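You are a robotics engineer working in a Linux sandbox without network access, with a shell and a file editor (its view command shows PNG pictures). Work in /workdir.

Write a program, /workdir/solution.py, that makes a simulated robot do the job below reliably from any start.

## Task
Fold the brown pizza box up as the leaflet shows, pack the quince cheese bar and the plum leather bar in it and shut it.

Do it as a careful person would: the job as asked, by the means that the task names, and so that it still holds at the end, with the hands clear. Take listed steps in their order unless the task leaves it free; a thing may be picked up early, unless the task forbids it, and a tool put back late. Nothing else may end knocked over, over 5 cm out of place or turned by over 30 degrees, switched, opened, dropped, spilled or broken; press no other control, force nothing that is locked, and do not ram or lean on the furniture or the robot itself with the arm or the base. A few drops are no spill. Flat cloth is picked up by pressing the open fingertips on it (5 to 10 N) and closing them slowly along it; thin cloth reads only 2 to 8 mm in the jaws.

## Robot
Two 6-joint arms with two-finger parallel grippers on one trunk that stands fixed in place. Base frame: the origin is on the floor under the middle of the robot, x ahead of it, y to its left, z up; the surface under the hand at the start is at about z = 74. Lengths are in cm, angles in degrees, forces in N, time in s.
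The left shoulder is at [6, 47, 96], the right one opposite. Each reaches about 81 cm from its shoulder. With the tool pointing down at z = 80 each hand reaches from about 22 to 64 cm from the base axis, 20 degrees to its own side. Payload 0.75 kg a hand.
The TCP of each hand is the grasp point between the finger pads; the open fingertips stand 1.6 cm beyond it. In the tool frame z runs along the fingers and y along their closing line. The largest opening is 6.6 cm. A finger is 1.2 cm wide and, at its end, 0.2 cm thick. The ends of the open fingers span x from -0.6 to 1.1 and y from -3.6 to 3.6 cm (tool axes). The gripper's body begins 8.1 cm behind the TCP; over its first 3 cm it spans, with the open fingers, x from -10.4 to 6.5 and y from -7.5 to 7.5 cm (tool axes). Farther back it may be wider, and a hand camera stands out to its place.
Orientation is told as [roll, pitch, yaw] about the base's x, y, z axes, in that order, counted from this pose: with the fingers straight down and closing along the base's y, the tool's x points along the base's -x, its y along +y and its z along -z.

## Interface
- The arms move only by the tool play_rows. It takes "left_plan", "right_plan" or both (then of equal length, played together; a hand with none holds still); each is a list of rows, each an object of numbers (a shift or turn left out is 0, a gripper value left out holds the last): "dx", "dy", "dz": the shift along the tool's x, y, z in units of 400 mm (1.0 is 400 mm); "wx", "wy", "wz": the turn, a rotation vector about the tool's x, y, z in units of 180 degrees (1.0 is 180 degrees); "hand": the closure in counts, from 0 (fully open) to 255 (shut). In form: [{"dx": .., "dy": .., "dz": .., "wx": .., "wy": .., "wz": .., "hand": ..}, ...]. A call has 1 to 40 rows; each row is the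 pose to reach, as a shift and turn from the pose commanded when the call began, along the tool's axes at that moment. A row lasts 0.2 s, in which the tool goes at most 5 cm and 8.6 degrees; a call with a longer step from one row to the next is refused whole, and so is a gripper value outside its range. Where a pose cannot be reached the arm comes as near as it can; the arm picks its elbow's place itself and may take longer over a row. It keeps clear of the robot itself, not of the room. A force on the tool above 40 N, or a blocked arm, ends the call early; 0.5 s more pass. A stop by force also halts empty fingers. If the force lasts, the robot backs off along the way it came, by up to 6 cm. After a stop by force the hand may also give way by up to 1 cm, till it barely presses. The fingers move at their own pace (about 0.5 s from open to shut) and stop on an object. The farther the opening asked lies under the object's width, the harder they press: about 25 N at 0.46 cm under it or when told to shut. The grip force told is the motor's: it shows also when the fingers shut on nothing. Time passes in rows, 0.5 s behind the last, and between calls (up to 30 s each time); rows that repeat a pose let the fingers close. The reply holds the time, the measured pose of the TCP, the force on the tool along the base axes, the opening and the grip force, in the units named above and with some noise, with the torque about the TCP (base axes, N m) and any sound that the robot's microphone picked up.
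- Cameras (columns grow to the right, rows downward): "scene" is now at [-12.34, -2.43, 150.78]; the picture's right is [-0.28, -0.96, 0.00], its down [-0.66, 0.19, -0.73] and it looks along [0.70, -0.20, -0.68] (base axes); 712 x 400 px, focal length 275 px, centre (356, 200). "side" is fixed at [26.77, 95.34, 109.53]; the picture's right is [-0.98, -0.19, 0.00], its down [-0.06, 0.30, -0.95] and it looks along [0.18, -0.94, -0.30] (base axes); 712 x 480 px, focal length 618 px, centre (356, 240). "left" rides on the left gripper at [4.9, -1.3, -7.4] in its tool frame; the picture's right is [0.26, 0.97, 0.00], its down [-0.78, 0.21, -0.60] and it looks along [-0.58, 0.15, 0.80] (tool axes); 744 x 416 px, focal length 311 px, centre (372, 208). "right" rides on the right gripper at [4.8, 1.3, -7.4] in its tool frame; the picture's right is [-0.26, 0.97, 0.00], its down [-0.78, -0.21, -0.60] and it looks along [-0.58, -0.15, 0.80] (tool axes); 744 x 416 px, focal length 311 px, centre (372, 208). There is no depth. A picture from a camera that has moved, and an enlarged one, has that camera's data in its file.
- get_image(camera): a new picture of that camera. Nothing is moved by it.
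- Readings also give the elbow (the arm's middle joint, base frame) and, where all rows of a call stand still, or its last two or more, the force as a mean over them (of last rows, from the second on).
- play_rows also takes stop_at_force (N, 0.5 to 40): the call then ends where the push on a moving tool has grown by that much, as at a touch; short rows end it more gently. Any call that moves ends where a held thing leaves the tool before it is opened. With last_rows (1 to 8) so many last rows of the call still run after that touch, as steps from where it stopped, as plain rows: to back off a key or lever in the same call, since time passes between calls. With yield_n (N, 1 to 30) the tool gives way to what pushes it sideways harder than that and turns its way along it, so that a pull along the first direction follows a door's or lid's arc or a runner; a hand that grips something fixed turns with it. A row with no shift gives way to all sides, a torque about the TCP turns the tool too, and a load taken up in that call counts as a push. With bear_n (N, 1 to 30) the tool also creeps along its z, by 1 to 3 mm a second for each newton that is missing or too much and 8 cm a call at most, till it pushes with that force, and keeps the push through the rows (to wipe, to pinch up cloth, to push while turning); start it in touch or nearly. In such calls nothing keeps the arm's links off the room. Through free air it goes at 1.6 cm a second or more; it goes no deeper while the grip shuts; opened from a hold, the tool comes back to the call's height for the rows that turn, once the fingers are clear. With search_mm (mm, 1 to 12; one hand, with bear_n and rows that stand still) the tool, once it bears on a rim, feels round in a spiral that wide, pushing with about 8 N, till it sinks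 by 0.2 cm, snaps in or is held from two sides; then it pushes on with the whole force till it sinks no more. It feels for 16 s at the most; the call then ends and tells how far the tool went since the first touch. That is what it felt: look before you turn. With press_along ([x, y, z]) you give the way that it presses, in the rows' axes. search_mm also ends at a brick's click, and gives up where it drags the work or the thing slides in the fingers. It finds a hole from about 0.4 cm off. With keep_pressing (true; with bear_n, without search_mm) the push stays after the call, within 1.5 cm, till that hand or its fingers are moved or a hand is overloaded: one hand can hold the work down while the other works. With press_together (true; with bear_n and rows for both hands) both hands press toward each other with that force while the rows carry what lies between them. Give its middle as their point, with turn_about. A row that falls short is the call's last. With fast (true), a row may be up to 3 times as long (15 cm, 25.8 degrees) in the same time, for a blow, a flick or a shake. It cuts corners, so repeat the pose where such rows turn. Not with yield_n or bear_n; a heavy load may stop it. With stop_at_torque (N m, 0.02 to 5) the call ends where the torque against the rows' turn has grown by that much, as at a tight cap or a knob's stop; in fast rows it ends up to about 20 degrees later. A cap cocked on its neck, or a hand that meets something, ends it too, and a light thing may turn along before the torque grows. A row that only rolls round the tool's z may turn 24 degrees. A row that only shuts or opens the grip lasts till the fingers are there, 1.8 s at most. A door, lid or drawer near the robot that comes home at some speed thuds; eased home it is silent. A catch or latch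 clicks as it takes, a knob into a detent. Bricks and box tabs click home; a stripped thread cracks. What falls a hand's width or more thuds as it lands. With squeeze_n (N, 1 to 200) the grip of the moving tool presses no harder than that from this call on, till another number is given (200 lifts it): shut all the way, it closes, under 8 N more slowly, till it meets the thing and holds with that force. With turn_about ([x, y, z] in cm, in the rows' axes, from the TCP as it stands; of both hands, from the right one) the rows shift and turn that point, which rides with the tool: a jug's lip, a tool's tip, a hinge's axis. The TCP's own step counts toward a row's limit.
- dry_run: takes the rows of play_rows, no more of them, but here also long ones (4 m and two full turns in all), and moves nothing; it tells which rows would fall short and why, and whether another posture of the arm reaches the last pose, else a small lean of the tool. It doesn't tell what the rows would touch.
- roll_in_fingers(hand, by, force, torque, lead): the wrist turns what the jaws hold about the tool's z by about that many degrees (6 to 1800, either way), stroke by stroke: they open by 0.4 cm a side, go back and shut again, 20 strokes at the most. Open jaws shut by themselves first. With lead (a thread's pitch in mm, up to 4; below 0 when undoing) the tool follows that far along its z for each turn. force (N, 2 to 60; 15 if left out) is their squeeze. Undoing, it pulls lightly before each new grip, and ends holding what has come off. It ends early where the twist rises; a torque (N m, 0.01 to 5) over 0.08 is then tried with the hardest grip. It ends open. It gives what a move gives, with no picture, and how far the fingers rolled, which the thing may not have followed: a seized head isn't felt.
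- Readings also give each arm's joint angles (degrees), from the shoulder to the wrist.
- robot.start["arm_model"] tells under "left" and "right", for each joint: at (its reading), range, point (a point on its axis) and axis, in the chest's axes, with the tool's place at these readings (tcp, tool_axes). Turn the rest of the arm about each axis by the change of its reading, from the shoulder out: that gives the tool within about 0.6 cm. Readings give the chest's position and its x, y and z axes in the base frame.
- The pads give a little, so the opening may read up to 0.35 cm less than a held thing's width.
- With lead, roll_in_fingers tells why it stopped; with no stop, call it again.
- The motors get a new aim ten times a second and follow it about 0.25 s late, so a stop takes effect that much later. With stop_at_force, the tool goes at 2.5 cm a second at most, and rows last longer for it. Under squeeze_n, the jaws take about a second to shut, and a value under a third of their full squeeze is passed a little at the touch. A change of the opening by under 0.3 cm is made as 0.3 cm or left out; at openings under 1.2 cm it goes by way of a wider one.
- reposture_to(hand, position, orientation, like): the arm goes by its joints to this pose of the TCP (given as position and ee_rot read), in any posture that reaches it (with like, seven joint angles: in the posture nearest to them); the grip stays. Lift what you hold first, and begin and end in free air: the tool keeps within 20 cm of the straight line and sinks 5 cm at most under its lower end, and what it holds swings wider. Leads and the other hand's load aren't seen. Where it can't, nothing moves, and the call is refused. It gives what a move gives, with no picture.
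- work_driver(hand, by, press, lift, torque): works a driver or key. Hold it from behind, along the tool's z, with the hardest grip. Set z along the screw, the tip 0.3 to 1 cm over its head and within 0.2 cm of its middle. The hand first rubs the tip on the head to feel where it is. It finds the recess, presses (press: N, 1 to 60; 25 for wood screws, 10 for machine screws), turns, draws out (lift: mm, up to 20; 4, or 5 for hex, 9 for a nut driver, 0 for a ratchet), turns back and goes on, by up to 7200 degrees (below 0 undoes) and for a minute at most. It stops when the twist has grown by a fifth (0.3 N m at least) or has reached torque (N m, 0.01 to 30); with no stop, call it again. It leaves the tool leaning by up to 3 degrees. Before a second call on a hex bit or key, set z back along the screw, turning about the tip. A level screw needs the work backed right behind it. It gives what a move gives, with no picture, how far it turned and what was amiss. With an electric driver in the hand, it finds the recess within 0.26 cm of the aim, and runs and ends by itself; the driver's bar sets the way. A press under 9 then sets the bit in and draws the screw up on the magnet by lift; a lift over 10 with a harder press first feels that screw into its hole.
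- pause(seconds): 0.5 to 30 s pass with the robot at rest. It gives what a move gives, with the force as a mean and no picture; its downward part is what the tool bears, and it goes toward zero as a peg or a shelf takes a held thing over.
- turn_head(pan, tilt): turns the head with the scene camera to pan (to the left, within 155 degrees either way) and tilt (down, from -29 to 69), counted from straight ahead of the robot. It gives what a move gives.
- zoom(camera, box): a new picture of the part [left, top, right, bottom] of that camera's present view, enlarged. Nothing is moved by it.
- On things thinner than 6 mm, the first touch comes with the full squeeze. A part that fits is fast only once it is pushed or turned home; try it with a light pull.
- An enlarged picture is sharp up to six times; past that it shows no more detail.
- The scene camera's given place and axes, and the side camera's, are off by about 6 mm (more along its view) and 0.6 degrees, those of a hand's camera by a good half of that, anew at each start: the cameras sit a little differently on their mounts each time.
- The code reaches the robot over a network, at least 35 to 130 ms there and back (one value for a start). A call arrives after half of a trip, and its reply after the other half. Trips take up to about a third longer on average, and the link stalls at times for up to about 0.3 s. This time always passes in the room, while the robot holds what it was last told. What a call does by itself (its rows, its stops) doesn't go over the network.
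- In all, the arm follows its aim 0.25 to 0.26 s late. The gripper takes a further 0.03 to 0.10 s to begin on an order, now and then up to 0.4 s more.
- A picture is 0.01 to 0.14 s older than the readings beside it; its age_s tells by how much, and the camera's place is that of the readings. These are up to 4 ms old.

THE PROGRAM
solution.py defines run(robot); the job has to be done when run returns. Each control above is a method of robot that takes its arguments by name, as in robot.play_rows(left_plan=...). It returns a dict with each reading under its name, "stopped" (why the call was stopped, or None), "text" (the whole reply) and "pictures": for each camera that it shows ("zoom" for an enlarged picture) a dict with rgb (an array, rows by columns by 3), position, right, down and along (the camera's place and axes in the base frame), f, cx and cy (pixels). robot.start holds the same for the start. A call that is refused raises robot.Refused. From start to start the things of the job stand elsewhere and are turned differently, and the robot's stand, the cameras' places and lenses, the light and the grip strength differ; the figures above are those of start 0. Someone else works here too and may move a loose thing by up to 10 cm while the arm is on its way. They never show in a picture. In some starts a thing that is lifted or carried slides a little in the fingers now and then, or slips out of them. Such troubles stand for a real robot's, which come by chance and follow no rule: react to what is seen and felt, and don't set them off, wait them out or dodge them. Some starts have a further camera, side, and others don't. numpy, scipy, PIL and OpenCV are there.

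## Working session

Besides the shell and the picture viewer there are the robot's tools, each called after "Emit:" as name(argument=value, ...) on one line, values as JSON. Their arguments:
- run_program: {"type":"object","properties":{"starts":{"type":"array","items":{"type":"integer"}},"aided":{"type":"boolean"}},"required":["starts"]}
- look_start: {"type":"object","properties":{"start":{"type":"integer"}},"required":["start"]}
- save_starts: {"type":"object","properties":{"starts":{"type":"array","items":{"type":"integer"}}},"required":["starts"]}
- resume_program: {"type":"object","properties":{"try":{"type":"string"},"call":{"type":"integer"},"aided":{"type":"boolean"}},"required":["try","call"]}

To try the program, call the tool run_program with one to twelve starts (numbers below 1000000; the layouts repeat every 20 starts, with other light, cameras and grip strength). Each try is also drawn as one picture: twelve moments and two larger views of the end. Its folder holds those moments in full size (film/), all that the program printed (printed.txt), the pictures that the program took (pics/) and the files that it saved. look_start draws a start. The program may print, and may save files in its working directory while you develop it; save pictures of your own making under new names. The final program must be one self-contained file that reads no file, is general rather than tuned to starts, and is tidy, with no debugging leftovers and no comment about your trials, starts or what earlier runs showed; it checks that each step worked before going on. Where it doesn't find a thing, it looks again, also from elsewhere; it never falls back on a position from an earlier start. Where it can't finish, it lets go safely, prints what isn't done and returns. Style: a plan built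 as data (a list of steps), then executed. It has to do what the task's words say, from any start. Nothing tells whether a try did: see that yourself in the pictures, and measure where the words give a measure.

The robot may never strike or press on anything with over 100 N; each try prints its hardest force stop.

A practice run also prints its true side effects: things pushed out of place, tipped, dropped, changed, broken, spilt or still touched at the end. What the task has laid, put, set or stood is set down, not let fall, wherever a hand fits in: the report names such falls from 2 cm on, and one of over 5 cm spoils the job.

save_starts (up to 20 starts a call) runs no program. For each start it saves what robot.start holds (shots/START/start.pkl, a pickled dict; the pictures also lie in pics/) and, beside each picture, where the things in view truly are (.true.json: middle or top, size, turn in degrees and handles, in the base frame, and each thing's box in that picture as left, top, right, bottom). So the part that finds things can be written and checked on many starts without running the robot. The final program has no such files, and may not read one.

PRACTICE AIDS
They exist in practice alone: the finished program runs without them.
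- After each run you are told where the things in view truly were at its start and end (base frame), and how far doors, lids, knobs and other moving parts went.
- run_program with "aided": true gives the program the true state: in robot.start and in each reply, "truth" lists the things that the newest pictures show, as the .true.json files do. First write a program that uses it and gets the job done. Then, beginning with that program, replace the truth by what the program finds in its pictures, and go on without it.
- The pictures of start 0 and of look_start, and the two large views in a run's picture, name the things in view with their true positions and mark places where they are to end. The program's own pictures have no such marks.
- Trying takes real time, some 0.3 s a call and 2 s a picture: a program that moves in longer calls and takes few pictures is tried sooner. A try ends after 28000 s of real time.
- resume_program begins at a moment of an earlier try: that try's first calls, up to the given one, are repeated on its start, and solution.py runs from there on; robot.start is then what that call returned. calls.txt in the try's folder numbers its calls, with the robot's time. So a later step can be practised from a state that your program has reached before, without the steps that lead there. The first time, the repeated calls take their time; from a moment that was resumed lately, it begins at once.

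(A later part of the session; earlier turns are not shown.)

```bash
cd /workdir; cat dev/core.py
```

```text
import re
from collections import Counter, namedtuple
from contextlib import suppress
from itertools import product

import cv2
import numpy as np
from scipy.optimize import least_squares
from scipy.spatial.transform import Rotation

# ---------------------------------------------------------------- geometry
X, Y, Z = np.eye(3)
TABLE = 74.0
CARD = 0.3
DOWN = np.diag([-1.0, 1.0, -1.0])
TIP = np.array([0.4, 0.0, 1.6])
HALF_OPEN = 3.27


class Failed(Exception):
    """A step that could not be done."""


def vec(*a):
    return np.array(a, float)


def unit(a):
    return a / np.linalg.norm(a)


def turn(rotvec):
    return Rotation.from_rotvec(np.radians(rotvec)).as_matrix()


def rot(axis, degrees):
    return turn(np.asarray(axis, float) * degrees)


def rotvec(matrix):
    return np.degrees(Rotation.from_matrix(matrix).as_rotvec())


def wrap(degrees):
    return (degrees + 180.0) % 360.0 - 180.0


def sind(degrees):
    return np.sin(np.radians(degrees))


def cosd(degrees):
    return np.cos(np.radians(degrees))


def lean(azimuth, tilt, roll=0.0):
    """Tool axes with the fingers tilted toward an azimuth; at roll 0 they close across the tilt."""
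    return rot(Z, azimuth) @ rot(Y, -tilt) @ rot(Z, roll) @ DOWN


# ---------------------------------------------------------------- one arm
UPPER, FORE, HAND = np.hypot(30, 6), 30.0, 20.0
ELBOW_SET = np.degrees(np.arctan2(6, 30))
LOW = vec(-175, -104, 2, -175, -105, -175)
HIGH = vec(175, 70, 178, 175, 126, 175)
FLANGE = np.array([[0, 0, 1.0], [0, 1, 0], [-1, 0, 0]])
DROOP = vec(0, 0.155, 0.10, 0.4, 0.4, 0)
RUB_LOAD = vec(0, 0.095, 0.095, 0, 0, 0)
RUB_IDLE = vec(0.12, 0, 0, 0.15, 0.15, 0.15)
STIFFNESS = vec(0.75, 4.6, 4.0, 0.18, 0.65, 0.18)
FREE = np.zeros(6)


class Arm:
    """Kinematics of one arm, with what was measured of its joint errors and friction."""

    def __init__(self, name):
        self.name = name
        self.side = 1.0 if name == "right" else -1.0
        self.shoulder = vec(6, -47 * self.side, 96)
        self.offset, self.flex = np.zeros(6), np.zeros(6)
        self.way, self.trim = np.zeros(6), np.zeros(6)
        self.aim, self.push, self.drive, self.sent = None, FREE, None, None
        self.mount, self.camera, self.lost = None, None, False

    def links(self, q):
        axes = rot(Z, self.side * q[0])
        elbow = self.shoulder + axes @ rot(Y, q[1] + ELBOW_SET) @ Z * UPPER
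        axes = axes @ rot(Y, q[1] + q[2] - 90)
        wrist = elbow + axes @ X * FORE
        axes = axes @ rot(X, self.side * q[3]) @ rot(Y, q[4]) @ rot(X, self.side * q[5])
        return elbow, wrist, wrist + axes @ X * HAND, axes @ FLANGE

    def forward(self, q):
        return self.links(q)[2:]

    def inverse(self, tcp, axes, near=None):
        d = tcp - axes[:, 2] * HAND - self.shoulder
        far = np.linalg.norm(d)
        if far > UPPER + FORE - 0.05:
            return None
        azimuth = np.degrees(np.arctan2(d[1], d[0]))
        rise = np.degrees(np.arcsin(d[2] / far))
        a = np.degrees(np.arccos((UPPER ** 2 + far ** 2 - FORE ** 2) / (2 * UPPER * far)))
        c = np.degrees(np.arccos((FORE ** 2 + far ** 2 - UPPER ** 2) / (2 * FORE * far)))
        lift, pitch = 90 - rise - a - ELBOW_SET, c - rise
        wrist = (rot(Z, azimuth) @ rot(Y, pitch)).T @ axes @ FLANGE.T
        r, b, t = Rotation.from_matrix(wrist).as_euler("XYX", degrees=True)
        s = self.side
        both = [vec(s * azimuth, lift, pitch + 90 - lift, s * r, b, s * t),
                vec(s * azimuth, lift, pitch + 90 - lift, wrap(s * r + 180), -b, wrap(s * t + 180))]
        return both[0] if near is None else min(both, key=lambda q: np.abs(q - near).sum())

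    def load(self, q):
        """Gravity torque on each joint, in N m."""
        elbow, wrist, _, axes = self.links(q)
        out = vec(cosd(self.side * q[0]), sind(self.side * q[0]), 0)
        hand = wrist + axes[:, 2] * 7 - axes[:, 0] * 0.7
        masses = [(self.shoulder * 0.3 + elbow * 0.7, 0.8), ((elbow + wrist) / 2, 0.75), (hand, 0.95)]
        twist = np.cross(hand - wrist, -Z) * 0.95
        along = unit(wrist - elbow)
        return 0.0981 * vec(0, sum(m * (c - self.shoulder) @ out for c, m in masses),
                            sum(m * (c - elbow) @ out for c, m in masses[1:]), self.side * twist @ along,
                            twist @ rot(along, self.side * q[3]) @ np.cross(Z, out), 0)

    def true_joints(self, motors):
        return motors + self.offset + self.flex * self.load(motors)

    def motors_for(self, joints):
        return joints - self.offset - self.flex * self.load(joints - self.offset)

    def tip_of(self, motors):
        tcp, axes = self.forward(self.true_joints(motors))
        return tcp + axes @ TIP, axes

    def motors_at(self, tip, axes, near=None):
        q = self.inverse(tip - axes @ TIP, axes, near)
        if q is None or margin(self.motors_for(q)) < 1:
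            raise Failed(f"the {self.name} hand does not reach {np.round(tip, 1)}")
        return self.motors_for(q)

    def view(self, motors):
        return mounted(self.camera, *self.forward(self.true_joints(motors)))

    def give(self, q, push):
        """How far the soft joints must be sent beyond their place for the tip to bear a force and a torque."""
        if not push.any():
            return FREE
        tip, axes = self.tip_of(q)
        moved = [self.tip_of(q + e) for e in np.eye(6) * 0.1]
        work = [push[:3] @ (t - tip) / 100 + push[3:] @ np.radians(rotvec(a @ axes.T)) for t, a in moved]
        return np.array(work) / np.radians(0.1) / STIFFNESS

    def order(self, motors, push):
        """The pose to command so that the motors, against weight and friction, come to these angles."""
        drive = motors + self.give(motors, push)
        self.way = np.where(np.abs(drive - self.drive) > 0.02, np.sign(drive - self.drive), self.way)
        self.aim, self.push, self.drive = motors, push, drive
        load = self.load(motors)
        return self.forward(drive + self.trim - DROOP * load + self.way * (RUB_LOAD * np.abs(load) + RUB_IDLE))

    def restart(self, sent, motors):
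        self.sent, self.aim, self.drive, self.push, self.trim = sent, motors, motors, FREE, np.zeros(6)


def margin(q):
    return -99.0 if q is None else min((q - LOW).min(), (HIGH - q).min())


# ---------------------------------------------------------------- both arms
def plan_rows(start, poses):
    """Poses (tcp, axes, closure) as the rows that the robot takes."""
    tcp0, axes0 = start
    rows = []
    for tcp, axes, closure in poses:
        row = dict(zip(("dx", "dy", "dz", "wx", "wy", "wz"), np.r_[axes0.T @ (tcp - tcp0) / 40, rotvec(axes0.T @ axes) / 180].tolist()))
        rows.append(row if closure is None else dict(row, hand=float(closure)))
    return rows


def in_steps(starts, orders):
    """The same poses for each hand, with more between them wherever a step is too long for a row."""
    out, last = {name: [] for name in orders}, dict(starts)
    for poses in zip(*orders.values()):
        steps = {name: (tcp - last[name][0], rotvec(last[name][1].T @ axes), grip) for name, (tcp, axes, grip) in zip(orders, poses)}
        n = int(max(max(np.linalg.norm(shift) / 4.8, np.linalg.norm(swing) / 8.3) for shift, swing, _ in steps.values())) + 1
        for name, (shift, swing, grip) in steps.items():
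            out[name] += [(last[name][0] + shift * t, last[name][1] @ turn(swing * t), grip) for t in np.arange(1, n + 1) / n]
            last[name] = out[name][-1]
    return out


class Hands:
    """Moves the fingertips through true poses: a way is a list of (tip, axes, closure), with a push if they bear on something."""

    def __init__(self, robot):
        self.robot, self.reply, self.clicks = robot, robot.start, 0
        self.arms = {name: Arm(name) for name in ("left", "right")}
        for name, arm in self.arms.items():
            self.resume(name)
            view, (tcp, axes) = robot.start["pictures"][name], self.read(name)
            arm.mount = arm.camera = placed(view, axes.T @ (view["position"] - tcp), axes.T @ axes_of(view))

    def call(self, control, **arguments):
        reply = getattr(self.robot, control)(**arguments)
        if "left_position" in reply:
            self.reply = reply
        self.clicks += reply["text"].count("click")
        return reply

    def read(self, name):
        axes = Rotation.from_euler("xyz", self.reply[name + "_ee_rot"], degrees=True).as_matrix() @ DOWN
        return vec(*self.reply[name + "_position"]), axes

    def opening(self, name):
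        return self.reply[name + "_opening"]

    def motors(self, name):
        told = np.delete(self.reply[name + "_joint angles"], 2)
        q = self.arms[name].inverse(*self.read(name), told)
        return told if q is None or np.abs(q - told).max() > 3 else q

    def tip(self, name):
        return self.arms[name].tip_of(self.motors(name))

    def goal(self, name):
        return self.arms[name].tip_of(self.arms[name].aim)

    def resume(self, name):
        self.arms[name].restart(self.read(name), self.motors(name))
        self.arms[name].lost = True

    def command(self, name, tcp, axes, like):
        """Commands a pose outright, whatever a stop has made of the last command."""
        angles = Rotation.from_matrix(axes @ DOWN.T).as_euler("xyz", degrees=True)
        self.call("reposture_to", hand=name, position=tcp.tolist(), orientation=angles.tolist(),
                  like=np.insert(like, 2, 0).tolist())
        self.arms[name].sent, self.arms[name].lost = (tcp, axes), False

    def reposture(self, name, tip, axes):
        arm = self.arms[name]
        q = arm.motors_at(tip, axes)
        self.command(name, *arm.forward(q), q)
        arm.restart(arm.sent, self.motors(name))

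    def straight(self, name, way, pace=3.5, spin=6.0):
        """Motor angles, row by row, for straight moves of the tip."""
        arm, (tip0, axes0), rows = self.arms[name], self.goal(name), []
        q, push0 = arm.aim, arm.push
        for tip, axes, closure, *push in way:
            axes, push = axes0 if axes is None else axes, push[0] if push else FREE
            swing = rotvec(axes0.T @ axes)
            n = int(np.ceil(max(1, np.linalg.norm(tip - tip0) / pace, np.linalg.norm(swing) / spin,
                                np.linalg.norm((push - push0)[:3]) / 4) - 1e-6))
            for t in np.arange(1, n + 1) / n:
                q = arm.motors_at(tip0 + (tip - tip0) * t, axes0 @ turn(swing * t), q)
                rows.append((q, closure, push0 + (push - push0) * t))
            tip0, axes0, push0 = tip, axes, push
        return rows

    def curved(self, name, tip, axes, closure):
        """Motor angles, row by row, for a move by the joints through free air that sinks no lower than its ends."""
        arm, rows = self.arms[name], []
        q0, q1, floor = arm.aim, arm.motors_at(tip, axes), min(tip[2], self.goal(name)[0][2])
        arm.trim = np.zeros(6)
        poses = [arm.forward(q0 + (q1 - q0) * t) for t in np.linspace(0, 1, 9)]
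        n = int(np.ceil(8 * max(max(np.linalg.norm(b[0] - a[0]) / 3.4, np.linalg.norm(rotvec(a[1].T @ b[1])) / 6.5)
                                for a, b in zip(poses, poses[1:])) + 1e-6))
        for t in np.arange(1, n + 1) / n:
            q = q0 + (q1 - q0) * t
            tcp, turned = arm.forward(q)
            raised = arm.inverse(tcp + Z * max(0.0, floor - arm.tip_of(q)[0][2]), turned, q)
            rows.append((raised if margin(raised) > 1 else q, closure, FREE))
        return rows

    def play(self, rows, **options):
        """Plays rows of motor angles for one hand or both."""
        n = max(len(r) for r in rows.values())
        orders = {name: [self.arms[name].order(q, push) + (closure,) for q, closure, push in r + r[-1:] * (n - len(r))]
                  for name, r in rows.items()}
        while orders[next(iter(rows))]:
            orders = in_steps({name: self.arms[name].sent for name in rows}, orders)
            plans = {name + "_plan": plan_rows(self.arms[name].sent, orders[name][:40]) for name in rows}
            reply = self.call("play_rows", **plans, **options)
            slipped = re.search(r"row (\d+).*left the tool", reply["stopped"] or "")
            if not slipped and (reply["stopped"] or "short by" in reply["text"]):
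                for name in rows:
                    self.resume(name)
                raise Failed(reply["stopped"] or "a hand fell short of its place")
            for name in rows:
                done = int(slipped[1]) if slipped else 40
                self.arms[name].sent = orders[name][:done][-1][:2]
                if slipped:
                    self.command(name, *self.arms[name].sent, self.motors(name))
                orders[name] = orders[name][done:]

    def move(self, name, *way, pace=3.5, spin=6.0, **options):
        self.play({name: self.straight(name, way, pace, spin)}, **options)

    def swing(self, **goals):
        self.play({name: self.curved(name, *goal) for name, goal in goals.items()})

    def settle(self, *names, within=0.08, rounds=4):
        """Nudges the joints of free hands till the readings agree with the aim."""
        for _ in range(rounds):
            rows = {}
            for name in names:
                arm = self.arms[name]
                if np.linalg.norm(self.tip(name)[0] - self.goal(name)[0]) > within:
                    miss = arm.aim - self.motors(name)
                    large = np.abs(miss) > vec(0.04, 0.04, 0.05, 0.15, 0.1, 0.4)
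                    arm.trim = arm.trim + np.clip(miss, -1.5, 1.5) * large
                    arm.way = np.where(large, np.sign(miss), arm.way)
                    rows[name] = [(arm.aim, None, arm.push)]
            if not rows:
                return
            self.play(rows)

    def picture(self, camera):
        view = self.call("get_image", camera=camera)["pictures"][camera]
        return dict(self.arms[camera].view(self.motors(camera)), rgb=view["rgb"]) if camera in self.arms else view


# ---------------------------------------------------------------- cameras
def project(view, points):
    d = np.asarray(points, float) - view["position"]
    depth = np.maximum(d @ view["along"], 1e-3)
    return np.stack([view["cx"] + view["f"] * (d @ view["right"]) / depth,
                     view["cy"] + view["f"] * (d @ view["down"]) / depth], -1)


def axes_of(view):
    return np.stack([view["right"], view["down"], view["along"]], 1)


def placed(view, position, axes):
    return dict(view, position=position, right=axes[:, 0], down=axes[:, 1], along=axes[:, 2])


def mounted(mount, tcp, axes):
    return placed(mount, tcp + axes @ mount["position"], axes @ axes_of(mount))


def shifted(view, x):
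    return placed(view, view["position"] + x[:3], turn(x[3:6]) @ axes_of(view))


def sample(image, pixels):
    pixels = np.clip(pixels - 0.5, -1e4, 1e4).astype(np.float32)
    return cv2.remap(image, pixels[..., 0], pixels[..., 1], cv2.INTER_LINEAR)


def in_view(view, points, border=4):
    q = project(view, points)
    high, wide = view["rgb"].shape[:2]
    return ((points - view["position"]) @ view["along"] > 2) & (q > border).all(-1) & (q < (wide - border, high - border)).all(-1)


def across(view, points, tangents, outward):
    """Where edge points show in a picture, and the outward normals of the edges there."""
    q = project(view, points)
    t = project(view, points + 0.05 * tangents) - q
    n = np.stack([t[:, 1], -t[:, 0]], 1) / (np.linalg.norm(t, axis=1)[:, None] + 1e-9)
    return q, n * np.sign(((project(view, points + 0.05 * outward) - q) * n).sum(1))[:, None]


def warmth(rgb):
    """Red less blue: positive on the card, negative on the table."""
    soft = cv2.GaussianBlur(rgb.astype(np.float32), (0, 0), 0.7)
    return soft[..., 0] - soft[..., 2]


def brightness(rgb):
    return cv2.GaussianBlur(rgb.astype(np.float32).mean(2), (0, 0), 0.7)


def robust_step(residual, x, prior, scale):
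    """A few Gauss-Newton steps with outliers weighted down; gives the solution and its information."""
    for _ in range(3):
        r = residual(x)
        jac = np.stack([(residual(x + e * 1e-3) - r) / 1e-3 for e in np.eye(len(x))], 1)
        w = 0.25 / (scale ** 2 + r ** 2)
        info = jac.T @ (jac * w[:, None]) + np.diag(prior ** -2.0)
        x = x - np.linalg.solve(info, jac.T @ (w * r) + x / prior ** 2)
    return x, info


# ---------------------------------------------------------------- the box
# Its frame: u across it, away from the robot; v from the front wall toward the lid.
SIDES, ENDS = {1: "far ", -1: "near "}, {-1: "front ear", 1: "back ear"}


def mirrored(half):
    return half + [(-u, v) for u, v in half[::-1]]


def panels():
    """Each panel's parent, a point and the direction of its crease, and its outline when it lies flat."""
    table = {"base": (None, (0, 0), X, mirrored([(8.15, -8.65), (8.15, 8.65)])),
             "front wall": ("base", (0, -8.65), -X, mirrored([(8.15, -14.47), (8.15, -8.65)])),
             "wall top": ("front wall", (0, -14.47), -X, mirrored([(7.85, -15.14), (7.85, -14.47)])),
             "inner wall": ("wall top", (0, -15.14), -X, mirrored([(7.55, -20.7), (7.85, -15.14)])),
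             "back wall": ("base", (0, 8.65), X, mirrored([(8.15, 8.65), (8.15, 14.48)])),
             "lid": ("back wall", (0, 14.48), X, mirrored([(7.7, 14.48), (7.7, 30.65)])),
             "lid flap": ("lid", (0, 30.65), X, mirrored([(7.2, 30.65), (6.0, 35.6)]))}
    for s, side in SIDES.items():
        def flipped(corners, end=1):
            return [(s * u, end * v) for u, v in corners[::s * end]]

        table[side + "side"] = ("base", (s * 8.15, 0), -s * Y, flipped([(8.15, -8.32), (13.93, -8.32), (13.93, 8.32), (8.15, 8.32)]))
        for end, ear in ENDS.items():
            table[side + ear] = (side + "side", (0, end * 8.32), end * X,
                                 flipped([(8.45, 8.32), (13.73, 8.32), (13.73, 12.25), (12.75, 14.26), (8.45, 14.26)], end))
        table[side + "lid wing"] = ("lid", (s * 7.7, 0), -s * Y, flipped(
            [(7.7, 15.1), (8.6, 15.3), (9.7, 15.95), (10.6, 16.95), (11.45, 18.2), (12.6, 20.4), (12.6, 28.1), (7.7, 29.9)]))
        table[side + "tab"] = ("inner wall", (0, 0), X, flipped([(2.9, -21.02), (6.0, -21.02), (6.15, -20.7), (2.75, -20.7)]))
    return {name: (parent, vec(*at, CARD / 2), axis, np.array(corners, float)) for name, (parent, at, axis, corners) in table.items()}


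PANELS = panels()


def rims():
    """Points along every panel's edges, on both faces: panel, place, direction and outward normal."""
    rows = []
    for k, (_, _, _, corners) in enumerate(PANELS.values()):
        for a, b in zip(corners, np.roll(corners, -1, 0)):
            length = np.linalg.norm(b - a)
            t = (b - a) / length
            for s in np.linspace(0.3, length - 0.3, int(length * 2)) if length > 1 else ():
                rows += [(k, *(a + t * s), z, *t, 0, t[1], -t[0], 0) for z in (0.02, CARD - 0.02)]
    rows = np.array(rows)
    return rows[:, 0].astype(int), rows[:, 1:4], rows[:, 4:7], rows[:, 7:]


RIM_PANEL, RIM_POINT, RIM_ALONG, RIM_OUT = rims()


def frame(pose):
    """Origin and axes of the box for a pose (x, y, yaw)."""
    return vec(pose[0], pose[1], TABLE), rot(Z, pose[2])


def placements(pose, angles):
    """For each panel, the shift and turn that take it from the flat blank to where it is."""
    out = {None: frame(pose)}
    for name, (parent, at, axis, _) in PANELS.items():
        origin, axes = out[parent]
        turned = axes @ rot(axis, angles[name]) if angles.get(name) else axes
        out[name] = origin + (axes - turned) @ at, turned
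    return np.array([out[name][0] for name in PANELS]), np.array([out[name][1] for name in PANELS])


def rim_points(placement, chosen):
    origins, axes = (part[RIM_PANEL[chosen]] for part in placement)
    return origins + np.einsum("nij,nj->ni", axes, RIM_POINT[chosen])


def depth_of_card(view, placement, pixels):
    """How far along its view the camera meets the box at these pixels; infinite where it doesn't."""
    rays = np.c_[(pixels - (view["cx"], view["cy"])) / view["f"], np.ones(len(pixels))] @ axes_of(view).T
    depth = np.full(len(pixels), np.inf)
    for origin, axes, (_, _, _, corners) in zip(*placement, PANELS.values()):
        edges = np.roll(corners, -1, 0) - corners
        normals = np.r_[np.c_[edges[:, 1], -edges[:, 0], 0 * edges[:, 0]], [Z, -Z]]
        room = np.r_[(normals[:-2, :2] * corners).sum(1), CARD, 0] - normals @ axes.T @ (view["position"] - origin)
        rate = rays @ axes @ normals.T + 1e-12
        enter, leave = np.where(rate < 0, room / rate, 0).max(1), np.where(rate > 0, room / rate, np.inf).min(1)
        depth = np.where(enter < leave, np.minimum(depth, enter), depth)
    return depth


def silhouette(view, placement):
    """The rim points that border on what lies behind the box, with their pixels and outward normals."""
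    points = rim_points(placement, slice(None))
    chosen = np.flatnonzero(in_view(view, points))
    points = points[chosen]
    q = project(view, points)
    t = project(view, points + 0.05 * np.einsum("nij,nj->ni", placement[1][RIM_PANEL[chosen]], RIM_ALONG[chosen])) - q
    n = np.c_[t[:, 1], -t[:, 0]] / (np.linalg.norm(t, axis=1)[:, None] + 1e-9)
    step = n * (view["f"] / ((points - view["position"]) @ view["along"]))[:, None]
    bare = [np.isinf(depth_of_card(view, placement, q + step * far)) for far in (0.05, 0.5, -0.05, -0.5)]
    sign = (bare[0] & bare[1]) * 1.0 - (bare[2] & bare[3])
    return chosen[sign != 0], q[sign != 0], (n * sign[:, None])[sign != 0]


def fit_outline(view, pose, angles, camera_prior, pose_prior, reaches, loose=()):
    """Fits the camera's error, the box's pose and the angles of loose panels to the card's outline in a picture."""
    warm, x = warmth(view["rgb"]), np.zeros(9 + len(loose))
    prior = np.r_[camera_prior, pose_prior, [8.0] * len(loose)]

    def box(y):
        return placements(pose + y[6:9], dict(angles, **{name: angles.get(name, 0) + a for name, a in zip(loose, y[9:])}))

    for reach in reaches:
        chosen, q, n = silhouette(shifted(view, x), box(x))
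        if len(chosen) < 10:
            return x, np.diag(prior ** -2.0), 0
        s = np.arange(-reach - 5, reach + 6)
        line = sample(warm, q[:, None] + n[:, None] * s[None, :, None])
        k = np.arange(5, len(s) - 6)
        edge = (line[:, k] > 0) & (line[:, k + 1] <= 0) & (line[:, k - 5] > 12) & (line[:, k + 5] < -10)
        d = np.where(edge, s[k] + line[:, k] / np.maximum(line[:, k] - line[:, k + 1], 1e-3), 1e3)
        d = d[np.arange(len(d)), np.abs(d).argmin(1)]
        found = d < 900
        chosen, n, target = chosen[found], n[found], (q + n * d[:, None])[found]

        def residual(y):
            return ((project(shifted(view, y), rim_points(box(y), chosen)) - target) * n).sum(1)

        x, info = robust_step(residual, x, prior, max(reach / 5, 0.6))
    return x, info, int((np.abs(residual(x)) < 1.5).sum())


def search_blank(view):
    """The pose at which the blank's shape best covers what is card-coloured on the table."""
    xs, ys = np.arange(-15.0, 100.0, 0.5), np.arange(-60.0, 85.0, 0.5)
    grid = np.stack(np.meshgrid(xs, ys, [TABLE], indexing="ij"), -1)[:, :, 0]
    card = np.clip(sample(warmth(view["rgb"]), project(view, grid)) / 25, -1, 1)
    best = (-1.0, None)
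    for yaw in range(-180, 180, 3):
        inside = np.zeros((161, 161), np.uint8)
        for *_, corners in PANELS.values():
            cv2.fillPoly(inside, [np.round((corners @ rot(Z, yaw)[:2, :2].T)[:, ::-1] * 2 + 80).astype(np.int32)], 1)
        rim = cv2.dilate(inside, np.ones((9, 9), np.uint8)) - inside
        score = cv2.matchTemplate(card, (inside / inside.sum() - rim / rim.sum()).astype(np.float32), cv2.TM_CCORR) / 2
        i, j = np.unravel_index(score.argmax(), score.shape)
        if score[i, j] > best[0]:
            best = score[i, j], vec(xs[i + 80], ys[j + 80], yaw)
    return best[1], best[0]


# ---------------------------------------------------------------- calibration
def finger_edges():
    """Points on the outline of the open fingers as their own camera sees it, in the tool frame."""
    points, tangents, outward = [], [], []
    for s in (1, -1):
        for d in np.linspace(0.3, 2.7, 12):
            points += [(0.892 + 0.207 * d, s * (HALF_OPEN + 0.17 + 0.418 * d), 1.6 - d),
                       (-0.095 - 0.338 * d, s * (HALF_OPEN + 0.088 * d), 1.6 - d)]
            tangents += [(0.207, s * 0.418, -1), (-0.338, s * 0.088, -1)]
            outward += [(1, 0, 0), (0, -s, 0)]
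        for x in np.linspace(0.1, 0.7, 8):
            points.append((x, s * HALF_OPEN, 1.6))
            tangents.append((1, 0, 0))
            outward.append((0, -s, 0))
    return np.array(points), np.array(tangents, float), np.array(outward, float)


def fit_mount(mount, pictures):
    """Fits how a hand's camera sits on its mount to the dark outline of the fingers."""
    light = np.percentile([brightness(p["rgb"]) for p in pictures], 70, axis=0).astype(np.float32)
    logs, (points, tangents, outward), tries = np.log(light + 15), finger_edges(), []
    q0, n0 = across(mount, points, tangents, outward)
    steps = np.arange(-1.3, 1.31, 0.1)
    shifts = np.stack(np.meshgrid(steps, steps, steps[::3]), -1).reshape(-1, 3) @ axes_of(mount).T
    q = project(mount, points[None] - shifts[:, None])
    contrast = np.clip(sample(logs, q + 3 * n0) - sample(logs, q - 3 * n0), -0.5, 0.5).mean(1)
    x = np.r_[shifts[contrast.argmax()], 0, 0, 0]
    for reach in (7, 5, 3, 3):
        q, n = across(shifted(mount, x), points, tangents, outward)
        s = np.arange(-reach, reach + 0.1, 0.25)[None, :, None]
        rise = sample(light, q[:, None] + n[:, None] * (s + 0.75)) - sample(light, q[:, None] + n[:, None] * (s - 0.75))
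        target, clear = q + n * s[0, rise.argmax(1)], rise.max(1) > 8
        x, info = robust_step(lambda y: ((project(shifted(mount, y), points) - target) * n).sum(1) * clear,
                              x, vec(0.4, 0.4, 0.4, 0.35, 0.35, 0.35), 0.5)
    return x, info


def fit_arms(arms, sights, mounts, pose):
    """Fits joint errors, camera mounts and the blank's pose to where the hands' cameras saw themselves."""
    spread = np.r_[[1.5, 1.5, 1.5, 3, 3, 3], [1e-3, 0.3, 0.3, 1, 1, 1e-3], [0.4] * 6]
    origin0, axes0 = frame(pose)

    def unpack(y):
        for i, arm in enumerate(arms.values()):
            x = y[18 * i:18 * i + 18] * spread
            arm.offset, arm.flex, arm.camera = x[:6], x[6:12], shifted(arm.mount, mounts[arm.name][0] + x[12:])
        return pose + y[36:] * vec(1.2, 1.2, 0.8)

    def misses(y):
        origin, axes = frame(unpack(y))
        out = []
        for name, motors, seen, _ in sights:
            view, back = arms[name].view(motors), axes0 @ axes.T
            out.append(np.r_[origin0 + back @ (view["position"] - origin) - seen["position"], rotvec(back @ axes_of(view) @ axes_of(seen).T)])
        return out

    def residual(y):
        terms = [s[3] @ m for s, m in zip(sights, misses(y))]
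        for i, name in enumerate(arms):
            terms += [y[18 * i:18 * i + 12], np.linalg.cholesky(mounts[name][1]).T @ (y[18 * i + 12:18 * i + 18] * 0.4)]
        return np.concatenate(terms + [y[36:]])

    y = least_squares(residual, np.zeros(39), loss="soft_l1", max_nfev=15).x
    return unpack(y), np.array(misses(y))
```

```bash
cd /workdir; sed -n 1,450p dev/job.py
```

```text
# ---------------------------------------------------------------- moves on the card
WALL, TOP, INNER, EAR_WIDE = 5.82, 0.67, 5.56, 5.3
SIDE_AT, END_AT, EAR_AT = 8.15, 8.65, 8.32
JAWS = 2 * HALF_OPEN
TAPER, BACK = 0.088, 0.418
GUARD, GUARD_HIGH = 17.8, 83.0
BODY = np.array([(-10.8, 0, -12.6), (6.1, 0, -9.6), (1.1, 7.5, -9.7), (1.1, -7.5, -9.7), (-3.4, 7.5, -12.6), (-3.4, -7.5, -12.6)])
OPEN, SHUT = 0.0, 255.0
SLIDES = 47  # from this angle on, a flap's edge slides on the finger that pushes it
OVER_BAR, OVER_WALL = 3.4, 8.2
# front wall, wall top, inner wall, fingertip's place on the inner wall, tilt, other fingertip's gap, push forward and down
ROLL = np.array([(0, 0, 14, 4.3, 48, 9, 0, 0), (20, 8, 27, 4.0, 48, 9, 0, 0), (50, 9, 26, 3.2, 48, 4, 0, 0), (75, 8, 22, 2.2, 44, 3, 0, 0),
                 (90, 10, 22, 1.6, 38, 2, 0, 0), (91, 35, 24, 1.3, 34, 1.5, 1, 1), (91, 62, 24, 1.0, 30, 1.2, 1, 2), (90, 84, 22, 0.8, 26, 1, 0, 4),
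                 (90, 90, 22, 0.8, 22, 0.6, 0, 5), (90, 88, 35, 1.9, 18, 0.2, 0, 2), (90, 88, 48, 3.2, 12, 0, 0, 2), (90, 88, 60, 4.4, 6, 0, 0, 2)])
PARK = {"left": (vec(30, 38, 96), lean(-20, 0)), "right": (vec(30, -38, 96), lean(20, 0))}


def closure(width):
    return float(np.clip(255 * (1 - width / JAWS), 0, 255))


def tool(along, closing):
    """Tool axes from the way the fingers point and the line on which they close."""
    z = unit(along)
    y = unit(closing - z * (closing @ z))
    return np.stack([np.cross(y, z), y, z], 1)


def stroke_shape(length, start, goal, anchor, steepest):
    """Rows of (tilt, width, angle) for jaws that fold a flap while one fingertip stays inside its crease."""
    def corner(angle):
        return vec(-length * cosd(angle) - 0.15 * sind(angle) - anchor, length * sind(angle) - 0.15 * cosd(angle) - 0.15)

    height, tilt, rows = max(corner(start)[1], 0.0), 0.0, []
    for angle in np.arange(start, goal + 1.9, 2.0):
        edge = corner(angle)
        if start < SLIDES:
            tilt = max(0.0, np.degrees(np.arctan2(edge[1], -edge[0]) - np.arcsin(height / np.linalg.norm(edge))))
            if tilt > steepest:
                break
        else:
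            tilt = min(tilt + 1.2, steepest - 10) if tilt < steepest - 10 else tilt
        out, up = vec(-cosd(tilt), sind(tilt)), vec(sind(tilt), cosd(tilt))
        normal = vec(-sind(angle), -cosd(angle))
        by_edge = edge @ out - TAPER * (edge @ up)
        by_tip = (0.15 - vec(anchor, 0.15) @ normal) / max(out @ normal, 1e-3)
        rows.append((tilt, by_edge if angle - tilt < 85 else by_tip, angle))
    return np.array(rows)


def hull_of(way):
    """The outermost points of the gripper's body all along a way."""
    return np.concatenate([tip + BODY @ axes.T for tip, axes, *_ in way])


def guard_gaps(points):
    """How far points are ahead of the robot's own body."""
    return points[:, 0] + 0.4 * np.maximum(0, points[:, 2] - GUARD_HIGH) - GUARD


def bearing(force, lever=np.zeros(3)):
    """The push of a fingertip that bears down, at a lever from the middle of the jaws."""
    return np.r_[-Z * force, np.cross(lever, -Z * force) / 100]


def stroke_stages(crease, inward, slant, length, start, goal, anchor, steepest, force, first=0.0):
    """One fingertip pins the card inside a crease while the jaws tilt and close, so that the other brings the flap over."""
    axis, upright = np.cross(Z, inward), tool(rot(inward, slant) @ -Z, inward)
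    pin = crease + inward * anchor + Z * (CARD + 0.5 * abs(sind(slant)))
    shape = stroke_shape(length, start, goal, anchor, steepest)

    def pose(tilt, width, grip, up=0.0):
        lever = rot(axis, tilt) @ inward * width / 2
        return pin - lever + Z * up, rot(axis, tilt) @ upright, grip, bearing(0 if up else force, lever)

    bite = closure(shape[0, 1] - 0.6)
    fold = [pose(t, shape[0, 1], bite) for t in np.arange(first, 0, 0.5)]
    fold += [pose(t, w, closure(w - 0.6 * min(1, (goal - a) / 30))) for t, w, a in shape]
    leave = [pose(shape[-1, 0], w, closure(w)) for w in np.linspace(shape[-1, 1], JAWS, 6)[1:]]
    leave += [pose(shape[-1, 0], JAWS, OPEN, 0.6), pose(shape[-1, 0] - 10, JAWS, OPEN, 7.0)]
    return ([pose(first, JAWS, OPEN, 0.7)], [pose(first, JAWS, OPEN, 0.3), pose(first, JAWS, OPEN, 0.05), pose(first, JAWS, OPEN)],
            [pose(first, shape[0, 1], bite)] * 4, fold + fold[-1:] * 2, leave)


def prise_stages(crease, inward, slant, tilt, goal=58):
    """Jaws take an ear by its edges, the inner fingertip in the slit beside it, and turn it up with its side."""
    axis, upright, low = np.cross(Z, inward), tool(rot(inward, slant) @ -Z, inward), Z * 0.5 * abs(sind(slant))
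    bite = closure(EAR_WIDE - 0.7)

    def landing(high, grip, force=0.0):
        return crease - inward * 2.85 + low + Z * high, rot(axis, tilt) @ upright, grip, bearing(force)

    def turned(angle, grip, force, up=0.0):
        swing = rot(axis, angle)
        middle = crease + Z * CARD / 2 + swing @ (low - inward * (3.5 if grip == OPEN else 2.95) + Z * (up - CARD / 2))
        return middle, swing @ upright, grip, bearing(force, swing @ inward * min(2.6, angle / 4))

    return ([landing(1.0, OPEN)], [landing(0.4, OPEN), landing(0.15, OPEN), landing(0.15, OPEN, 7)], [landing(0.15, bite, 7)] * 6,
            [turned(a, bite, 8) for a in np.r_[0, 1, 2:goal + 1:2.0, goal]],
            [turned(a, bite, 4) for a in np.arange(goal, 23, -4.0)] + [turned(24, OPEN, 0)] * 3
            + [turned(24, OPEN, 0, up) for up in (0.3, 0.6, 1.0, 2.0, 4.0)])


def edge_of(inward, angle):
    """Where the outer corner of a wall's top edge is, seen from the table under its crease."""
    return Z * CARD / 2 + (WALL * sind(angle) - CARD / 2 * cosd(angle)) * Z - (WALL * cosd(angle) + CARD / 2 * sind(angle)) * inward


def cam_pose(crease, inward, slant, angle, force=0.0, up=0.0):
    """Shut fingers, tilting inward, whose back bears on the top edge of a wall."""
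    swing, deep = rot(np.cross(Z, inward), np.interp(angle, (58, 130), (0, 40))), np.interp(angle, (60, 115), (3.0, 2.0))
    axes = swing @ tool(rot(inward, slant) @ -Z, inward)
    lever = swing @ inward * (0.17 + BACK * deep) - axes[:, 2] * deep
    push = force * rot(np.cross(Z, inward), np.interp(angle, (95, 140), (0, 75))) @ inward
    return crease + edge_of(inward, angle) - lever + Z * up, axes, SHUT, np.r_[push, np.cross(lever, push) / 100]


def clamp_stages(corner, along, inward):
    """Jaws lay a folded ear flat against its side: one fingertip pushes it round, the other backs the side from outside."""
    axes = tool(along * 0.4 - Z, inward)

    def pose(far, inner, outer, up=0.0):
        return corner + along * far + inward * (inner - outer) / 2 + Z * up, axes, closure(inner + outer)

    shut = [pose(2.9, 3.0, 0.6), pose(3.0, 2.4, 0.4), pose(3.1, 1.6, 0.3), pose(3.2, 0.9, 0.2), pose(3.2, 0.45, 0.15)]
    return ([pose(-3.0, 3.2, 1.2, 3.0)], [pose(-3.0, 3.2, 1.2), pose(2.7, 3.2, 1.2), pose(2.7, 3.2, 1.2)],
            shut + [shut[-1][:2] + (SHUT,)] * 4, [pose(3.0, inner, 0.2) for inner in (0.9, 1.6, 2.4, 3.2, 3.2)] + [pose(0.0, 3.2, 0.2), pose(-1.5, 3.2, 0.2), pose(-1.5, 3.2, 0.2, 3.0)])


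def twist_stages(crease, axis, flat, start):
    """Jaws pinch a standing ear from above and turn it about its crease."""
    def pose(angle, grip, up=0.0):
        out = rot(axis, angle) @ flat
        return crease + out * 3.7 + Z * up, tool(-Z, np.cross(axis, out)), grip

    ajar = closure(2.5)
    return ([pose(start, OPEN, 3)], [pose(start, OPEN)] + [pose(start, SHUT)] * 4,
            [pose(a, SHUT) for a in np.r_[start:150:5, 150, 150]],
            [pose(a, SHUT) for a in range(150, 89, -7)] + [pose(90, ajar)] * 3 + [pose(90, ajar, 3.5)])


def carry_stages(source, target, tilt, cant, clear):
    """Jaws take a bar by its long sides and set it down elsewhere; places are (x, y, yaw, height of what it lies on)."""
    def pose(place, high, grip):
        return vec(place[0], place[1], TABLE + high), rot(Z, place[2]) @ rot(X, cant) @ lean(0, tilt), grip

    low, ajar, far = 0.35 + 0.5 * sind(tilt) + 2.3 * abs(sind(cant)), closure(BAR_WIDE + 0.9), np.linalg.norm((target - source)[:2])
    before = source + np.r_[(target - source)[:2], wrap(target[2] - source[2]), 0] * max(0, 1 - 18 / max(far, 1))
    level = OVER_BAR if far > 18 else clear
    return ([pose(source, 10, OPEN), pose(source, max(clear, 5), OPEN)], [pose(source, source[3] + low, OPEN)] + [pose(source, source[3] + low, SHUT)] * 6,
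            [pose(source, level, SHUT), pose(before, level, SHUT)], [pose(before, clear, SHUT), pose(target, clear, SHUT)],
            [pose(target, target[3] + low - 0.15, SHUT)] * 2, [pose(target, target[3] + low - 0.15, ajar)] * 3 + [pose(target, 10, ajar)])


# ---------------------------------------------------------------- the job
# Where the box has to lie (x, y, yaw) for the arms to reach each fold, and how far off it may be.
STATIONS = {"far side": (vec(32.5, 2, 4), vec(2.6, 3, 4)), "far side, over": (vec(33, 2, 4), vec(1.8, 3, 4)),
            "near side": (vec(38.2, -3, 8), vec(2.2, 2.5, 4)), "near side, over": (vec(38, -3, 7), vec(2.5, 3, 5)),
            "ears": (vec(35, 1, 0), vec(1.8, 3, 3.5)), "walls": (vec(35, 1, 0), vec(3, 4, 4.5)),
            "near wing": (vec(38, -14.5, -4), vec(2, 2.5, 4)), "lid": (vec(35.5, -12, 6.5), vec(2, 3, 3.5))}
WORK_AREA = np.array([(15, -29), (52.5, -29), (52.5, 60), (15, 60)])
ROLL_LANE = np.array([(27, -40), (43.5, -40), (43.5, 0), (27, 0)])
OTHER = {"left": "right", "right": "left"}
SEATS = {QUINCE: -2.2, PLUM: 3.2}


class Job:
    """What is known of the box and the bars, and the moves that fold and pack them."""

    def __init__(self, robot):
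        self.hands = Hands(robot)
        self.pose, self.angles, self.bars = None, dict.fromkeys(PANELS, 0.0), {}
        self.scene, self.scene_error, self.table, self.room = None, np.zeros(6), None, None
        self.unsure, self.goes = set(), Counter()
        self.calibrated = self.locked = self.raised = self.troubled = False

    def at(self, u, v, z=0.0):
        origin, axes = frame(self.pose)
        return origin + axes @ vec(u, v, z)

    def way(self, u, v, z=0.0):
        return rot(Z, self.pose[2]) @ vec(u, v, z)

    def expect(self, angles):
        """Notes the angles at which a move should leave some panels; the next look measures them anew."""
        self.angles.update(angles)
        self.unsure.update(angles)

    def earlier(self, what):
        """How often this was tried before."""
        self.goes[what] += 1
        return self.goes[what] - 1

    # ------------------------------------------------------------ getting about
    def ease(self, name, stages):
        """How far the arm stays from its joints' limits, a straight wrist, the robot's body and what stands on the table."""
        arm, way = self.hands.arms[name], [pose for stage in stages for pose in stage]
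        joints = [arm.inverse(tip - axes @ TIP, axes) for tip, axes, *_ in way]
        if any(q is None for q in joints) or np.abs(np.diff(joints, axis=0)).max(initial=0) > 120:
            return -99
        body = hull_of(way)
        tcp, axes = arm.forward(arm.motors_for(joints[guard_gaps(body).argmin() // len(BODY)]))
        own = min(10 * guard_gaps(hull_of([(tcp + axes @ TIP, axes)])).min(),
                  *(min(margin(q), q[4] + 0.01 * (180 - abs(q[5]))) for q in joints))
        return own - 60 if own < 4 else min(own, 5 * on_map(self.room, body - 0.2 * (body[:, 2:] - TABLE) * X).min())

    def either(self, name, stages):
        """The stages with the hand one way round or the other, whichever is easier."""
        turned = [[(tip, axes @ rot(Z, 180), *rest) for tip, axes, *rest in stage] for stage in stages]
        return max(stages, turned, key=lambda s: self.ease(name, s))

    def travel(self, clear=9.0, **goals):
        """Takes hands up, across and down to poses (tip, axes, closure)."""
        h, top = self.hands, TABLE + clear
        low = {name: h.straight(name, [(h.goal(name)[0] * (1, 1, 0) + Z * top, None, None)])
               for name in goals if h.goal(name)[0][2] < top - 0.5}
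        if low:
            h.play(low)
        for name in goals:
            if h.arms[name].lost:
                h.reposture(name, *h.goal(name))
        h.swing(**{name: (tip + Z * max(0, top - tip[2]), axes, grip) for name, (tip, axes, grip, *_) in goals.items()})
        low = {name: h.straight(name, [goal], pace=2.5) for name, goal in goals.items() if goal[0][2] < top}
        if low:
            h.play(low)

    def approach(self, name, stages, within=0.08):
        """Takes a hand to the first of the stages, the easier way round, and gives the others."""
        above, *rest = self.either(name, stages)
        self.travel(**{name: above[0]})
        self.hands.settle(name, within=within)
        self.confirm()
        return rest

    def park(self, *names):
        away = [name for name in names or PARK if np.linalg.norm(self.hands.goal(name)[0] - PARK[name][0]) > 1]
        if away:
            self.travel(**{name: PARK[name] + (OPEN,) for name in away})

    def back_off(self):
        """After a mishap: opens the jaws where they are and draws the hands out along their fingers."""
        h, self.troubled = self.hands, True
        for name in h.arms:
            tip, axes = h.tip(name)
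            ajar = closure(h.opening(name) + 1.5)
            if tip[2] < TABLE + 15:
                with suppress(Failed, h.robot.Refused):
                    h.move(name, *[(tip, axes, ajar)] * 3, (tip - axes[:, 2] * 4 + Z, axes, ajar), pace=1.0)

    # ------------------------------------------------------------ looking
    def zoom(self, points, border):
        """An enlarged picture from the head that holds these points."""
        around = (points[:, None] + border * np.array([X, -X, Y, -Y])).reshape(-1, 3)
        pixels, size = project(self.scene, around), vec(*self.scene["rgb"].shape[1::-1])
        half = size * min(0.5, (np.ptp(pixels, axis=0) / size).max() / 2)
        middle = np.clip((pixels.min(0) + pixels.max(0)) / 2, half, size - half)
        reply = self.hands.call("zoom", camera="scene", box=np.r_[middle - half, middle + half].astype(int).tolist())
        return shifted(reply["pictures"]["zoom"], self.scene_error)

    def zoom_on_box(self, border=3.0):
        return self.zoom(np.concatenate(panel_outlines(self.pose, self.angles) + panel_outlines(self.pose, {})), border)

    def look(self):
        """Measures the box's pose and folds; where they don't fit the picture, it looks wider and doubts every fold."""
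        for border, swing in ((3, 14), (3, 6), (14, 45), (3, 6), (3, 6)):
            view, before = self.zoom_on_box(border), self.pose
            note_look(self, view)
            self.pose, angles, misfit = measure_box(view, self.pose, self.angles, self.unsure, range(-swing, swing + 1, 2))
            note_seen(self, angles, misfit)
            if border < 10 and misfit < 0.02 and apart(self.pose, before) < 3:
                self.angles, self.unsure = angles, set()
                return
            if border > 10:
                self.unsure.update(part for part in PANELS if part.split()[-1] in RANGES)
        raise Failed("the box does not look as it should")

    def confirm(self):
        """Makes sure that the box still lies where a hand is about to touch it."""
        view = self.zoom_on_box()
        here, _, stayed = fit_box(view, self.pose, self.angles, (4, 3))
        there, _, moved = fit_box(view, Evidence(view).locate(self.pose, self.angles, range(-15, 16, 3)), self.angles, (10, 5, 3))
        note_confirm(self, view, here, stayed, there, moved)
        if moved > max(40, 1.15 * stayed + 10) and apart(there, self.pose) > 1.2:
            raise Failed("the box has been moved")

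    def find_box(self):
        h = self.hands
        for name in PARK:
            h.reposture(name, *PARK[name])
        for pan, tilt in ((8, 56), (8, 45), (35, 50), (-20, 50)):
            h.call("turn_head", pan=pan, tilt=tilt)
            self.scene = h.picture("scene")
            self.pose, score = search_blank(self.scene)
            if score > 0.4:
                return self.survey()
        raise Failed("no flat box is in sight")

    def survey(self):
        """Finds the bars and maps the table around them and the box."""
        view = self.find_bars()
        known = [oblong(place, BAR_LONG + 1, BAR_WIDE + 1) for place in self.bars.values() if place is not None]
        self.table, self.room = map_table(view, known + panel_outlines(self.pose, self.angles))

    def find_bars(self):
        view = shifted(self.hands.picture("scene"), self.scene_error)
        for name in BAR_HUES:
            place, score = search_bar(view, name, vec(45, -10), 36, 0.4)
            self.bars[name] = place if score > 0.3 else None
            note_bar(self, name, place, score)
        return view

    def bar(self, name):
        """Where a bar lies; if the head does not see it, the right hand's camera looks from above."""
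        for x, y in product((36, 50, 27), (-12, -30)):
            if self.bars[name] is None:
                over = self.either("right", [[(vec(x, y, TABLE + 18), lean(60, 15), OPEN)]])
                if self.ease("right", over) > 5:
                    self.travel(clear=18, right=over[0][0])
                    place, score = search_bar(self.hands.picture("right"), name, vec(x, y), 20, 0.3)
                    self.bars[name] = place if score > 0.4 else None
        if self.bars[name] is None:
            raise Failed(f"the {name} is not in sight")
        return self.bars[name]

    def viewpoints(self, name, count):
        """Poses from which a hand's camera sees much of the blank, with the joints set as differently as the work will set them."""
        arm, chance, poses = self.hands.arms[name], np.random.default_rng(self.earlier("viewpoints")), []
        rim = rim_points(placements(self.pose, {}), silhouette(self.scene, placements(self.pose, {}))[0])
        for k in range(8000):
            tip = vec(chance.uniform(24, 50), chance.uniform(-20, 20) + self.pose[1] / 2 - 6 * arm.side, TABLE + chance.uniform(6, 11))
            axes = lean(arm.side * chance.uniform(30, 100), chance.uniform(0, 45), chance.uniform(-100, 100))
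            view, body = mounted(arm.mount, tip - axes @ TIP, axes), hull_of([(tip, axes)])
            seen = in_view(view, rim, 30) & (np.linalg.norm(rim - view["position"], axis=1) < 32)
            if seen.mean() > 0.4 - k / 40000 and body[:, 0].min() > 22 and body[:, 2].min() > TABLE + 5:
                if self.ease(name, [[(tip, axes)]]) > 16 and on_map(self.room, tip[None])[0] > 8:
                    poses.append((tip, axes, OPEN))
            if len(poses) == count:
                return sorted(poses, key=lambda pose: arm.motors_at(*pose[:2])[5])
        raise Failed(f"the {name} hand cannot look at the box")

    def calibrate(self):
        """Measures the arms' joint errors and the cameras' places against the flat blank."""
        h, sights, mounts = self.hands, [], {}
        self.park()
        self.scene_error = np.zeros(6)
        self.pose = search_blank(h.picture("scene"))[0]
        self.pose = self.pose + fit_outline(self.zoom_on_box(), self.pose, {}, [0.6] * 6, (3, 3, 5), (25, 15, 8, 4, 4))[0][6:]
        self.align_scene()
        for name, arm in h.arms.items():
            pictures = []
            for pose in self.viewpoints(name, 10):
                h.swing(**{name: pose})
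                view = h.picture(name)
                pictures.append(view)
                x, info, count = fit_outline(view, self.pose, {}, (2, 2, 2, 5, 5, 5), [1e-3] * 3, (60, 60, 40, 40, 25, 15, 8, 5, 4, 4))
                spread = np.linalg.inv(info[:6, :6]) + np.diag([0.05] * 3 + [0.1] * 3) ** 2
                note_sight(self, name, x, count, spread)
                if count > 60:
                    sights.append((name, h.motors(name), shifted(view, x), np.linalg.cholesky(np.linalg.inv(spread)).T))
            mounts[name] = fit_mount(arm.mount, pictures)
            self.park(name)
            self.confirm()
        self.pose, misses = fit_arms(h.arms, sights, mounts, self.pose)
        note_fit(self, sights, mounts, misses)
        agreed = Counter(sight[0] for sight, miss in zip(sights, misses) if np.linalg.norm(miss[:3]) < 0.5)
        if min(agreed[name] for name in h.arms) < 6:
            raise Failed("the hands' pictures do not agree")
        self.align_scene()
        self.survey()
        self.calibrated = True

    def align_scene(self):
        """Corrects the head camera's place so that it shows the flat blank at its pose."""
        self.scene_error = np.zeros(6)
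        self.scene_error = fit_outline(self.zoom_on_box(), self.pose, {}, [0.8] * 6, [1e-3] * 3, (25, 15, 8, 4, 4))[0][:6]

    # ------------------------------------------------------------ holding and shifting the box
    def pad(self, name, u, v, pose=None):
        """The pose of open fingers that rest on the flat card."""
        pose = self.pose if pose is None else pose
        origin, axes = frame(pose)
        return origin + axes @ vec(u, v, CARD + 0.25), lean(pose[2] + 90 * self.hands.arms[name].side, 30)

    def hold(self, force, **pads):
        h = self.hands
        self.travel(**{name: (tip + Z * 1.2, axes, OPEN) for name, (tip, axes) in pads.items()})
        h.settle(*pads, within=0.15, rounds=2)
        self.confirm()
        h.play({name: h.straight(name, [(tip, axes, OPEN), (tip, axes, OPEN, bearing(force))], pace=0.5)
                for name, (tip, axes) in pads.items()})

    def steady(self, name, force=12.0):
        """Holds the blank down at that hand's end."""
        self.hold(force, **{name: self.pad(name, 0, 18 if name == "left" else -16)})

    def lift(self, *names):
        h = self.hands
        h.play({name: h.straight(name, [(h.tip(name)[0] + Z * up, None, None) for up in (0.3, 3.0)]) for name in names})

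    def drag(self, target):
        """Slides the blank under both hands' fingertips."""
        h, start, force = self.hands, self.pose, 6.0
        target = start + (target - start) * min(1.0, 40 / (abs(target[2] - start[2]) + 1e-6))
        choices = {"left": [(0, 18), (4, 18), (0, 12), (4, 12), (4, 25), (-4, 12), (8, 12)],
                   "right": [(0, -12), (4, -12), (0, -17), (4, -17), (0, -6), (4, -6), (-4, -12), (-4, -17), (8, -6)]}

        def ease(name, spot):
            pads = [self.pad(name, *spot, pose) for pose in (start, target)]
            return min(15, self.ease(name, [pads, [(tip + Z * 9, axes) for tip, axes in pads]]))

        spots = {name: max(spots, key=lambda spot: ease(name, spot)) for name, spots in choices.items()}
        ways = {name: [self.pad(name, *spot)] for name, spot in spots.items()}
        self.hold(force, **{name: way[0] for name, way in ways.items()})
        n = int(max(np.linalg.norm((target - start)[:2]), abs(target[2] - start[2]) / 3) / 0.7) + 1
        for t in np.arange(1, n + 1) / n:
            for name, way in ways.items():
                tip, axes = self.pad(name, *spots[name], start + (target - start) * t)
                way.append((tip, axes, OPEN, bearing(force) + np.r_[unit(tip - way[-1][0]) * force * 0.5, 0, 0, 0]))
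        self.pose = target
        h.play({name: h.straight(name, way[1:] + way[-1:]) for name, way in ways.items()})
        show(h, "dragged", "left", "right")
        self.lift(*spots)

    def on_front(self, width=0.0, lean_out=0.0, force=0.0, pitch=0.0, up=0.0):
        """The right hand's pose astride the rolled front wall, with the box pitched about its front edge."""
        swing, flip = rot(self.way(1, 0), pitch), np.sign(self.hands.goal("right")[1][:, 1] @ self.way(0, 1))
        tip = self.at(0, -END_AT, up) + swing @ self.way(0, 0.33, 2.2)
        return tip, swing @ rot(self.way(1, 0), lean_out) @ tool(-Z, self.way(0, flip)), closure(width), bearing(force)

    def take_front(self):
        h, tip = self.hands, self.at(0, 0.33 - END_AT, 2.2)
        down, = self.approach("right", [[(tip + Z * up, tool(-Z, self.way(0, 1)), closure(3.5))] for up in (6, 0)], 0.15)
        h.move("right", *down, *[self.on_front()] * 4, pace=2, squeeze_n=200)
        show(h, "taken", "right")
        if not 0.6 < h.opening("right") < 1.3:
            raise Failed("the front wall is not between the fingers")

    def leave_front(self, up=7.0):
        self.hands.move("right", *[self.on_front(3.0)] * 3, self.on_front(3.0, up=up))

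    def shift(self, target):
        """Takes the box by its front wall and slides it."""
        self.take_front()
        start, way = self.pose, []
        n = int(max(np.linalg.norm((target - start)[:2]), abs(target[2] - start[2]) / 2.5) / 1.2) + 2
        for t in np.arange(n + 1) / n:
            self.pose = start + (target - start) * t
            way.append(self.on_front(pitch=3, up=0.5))
```

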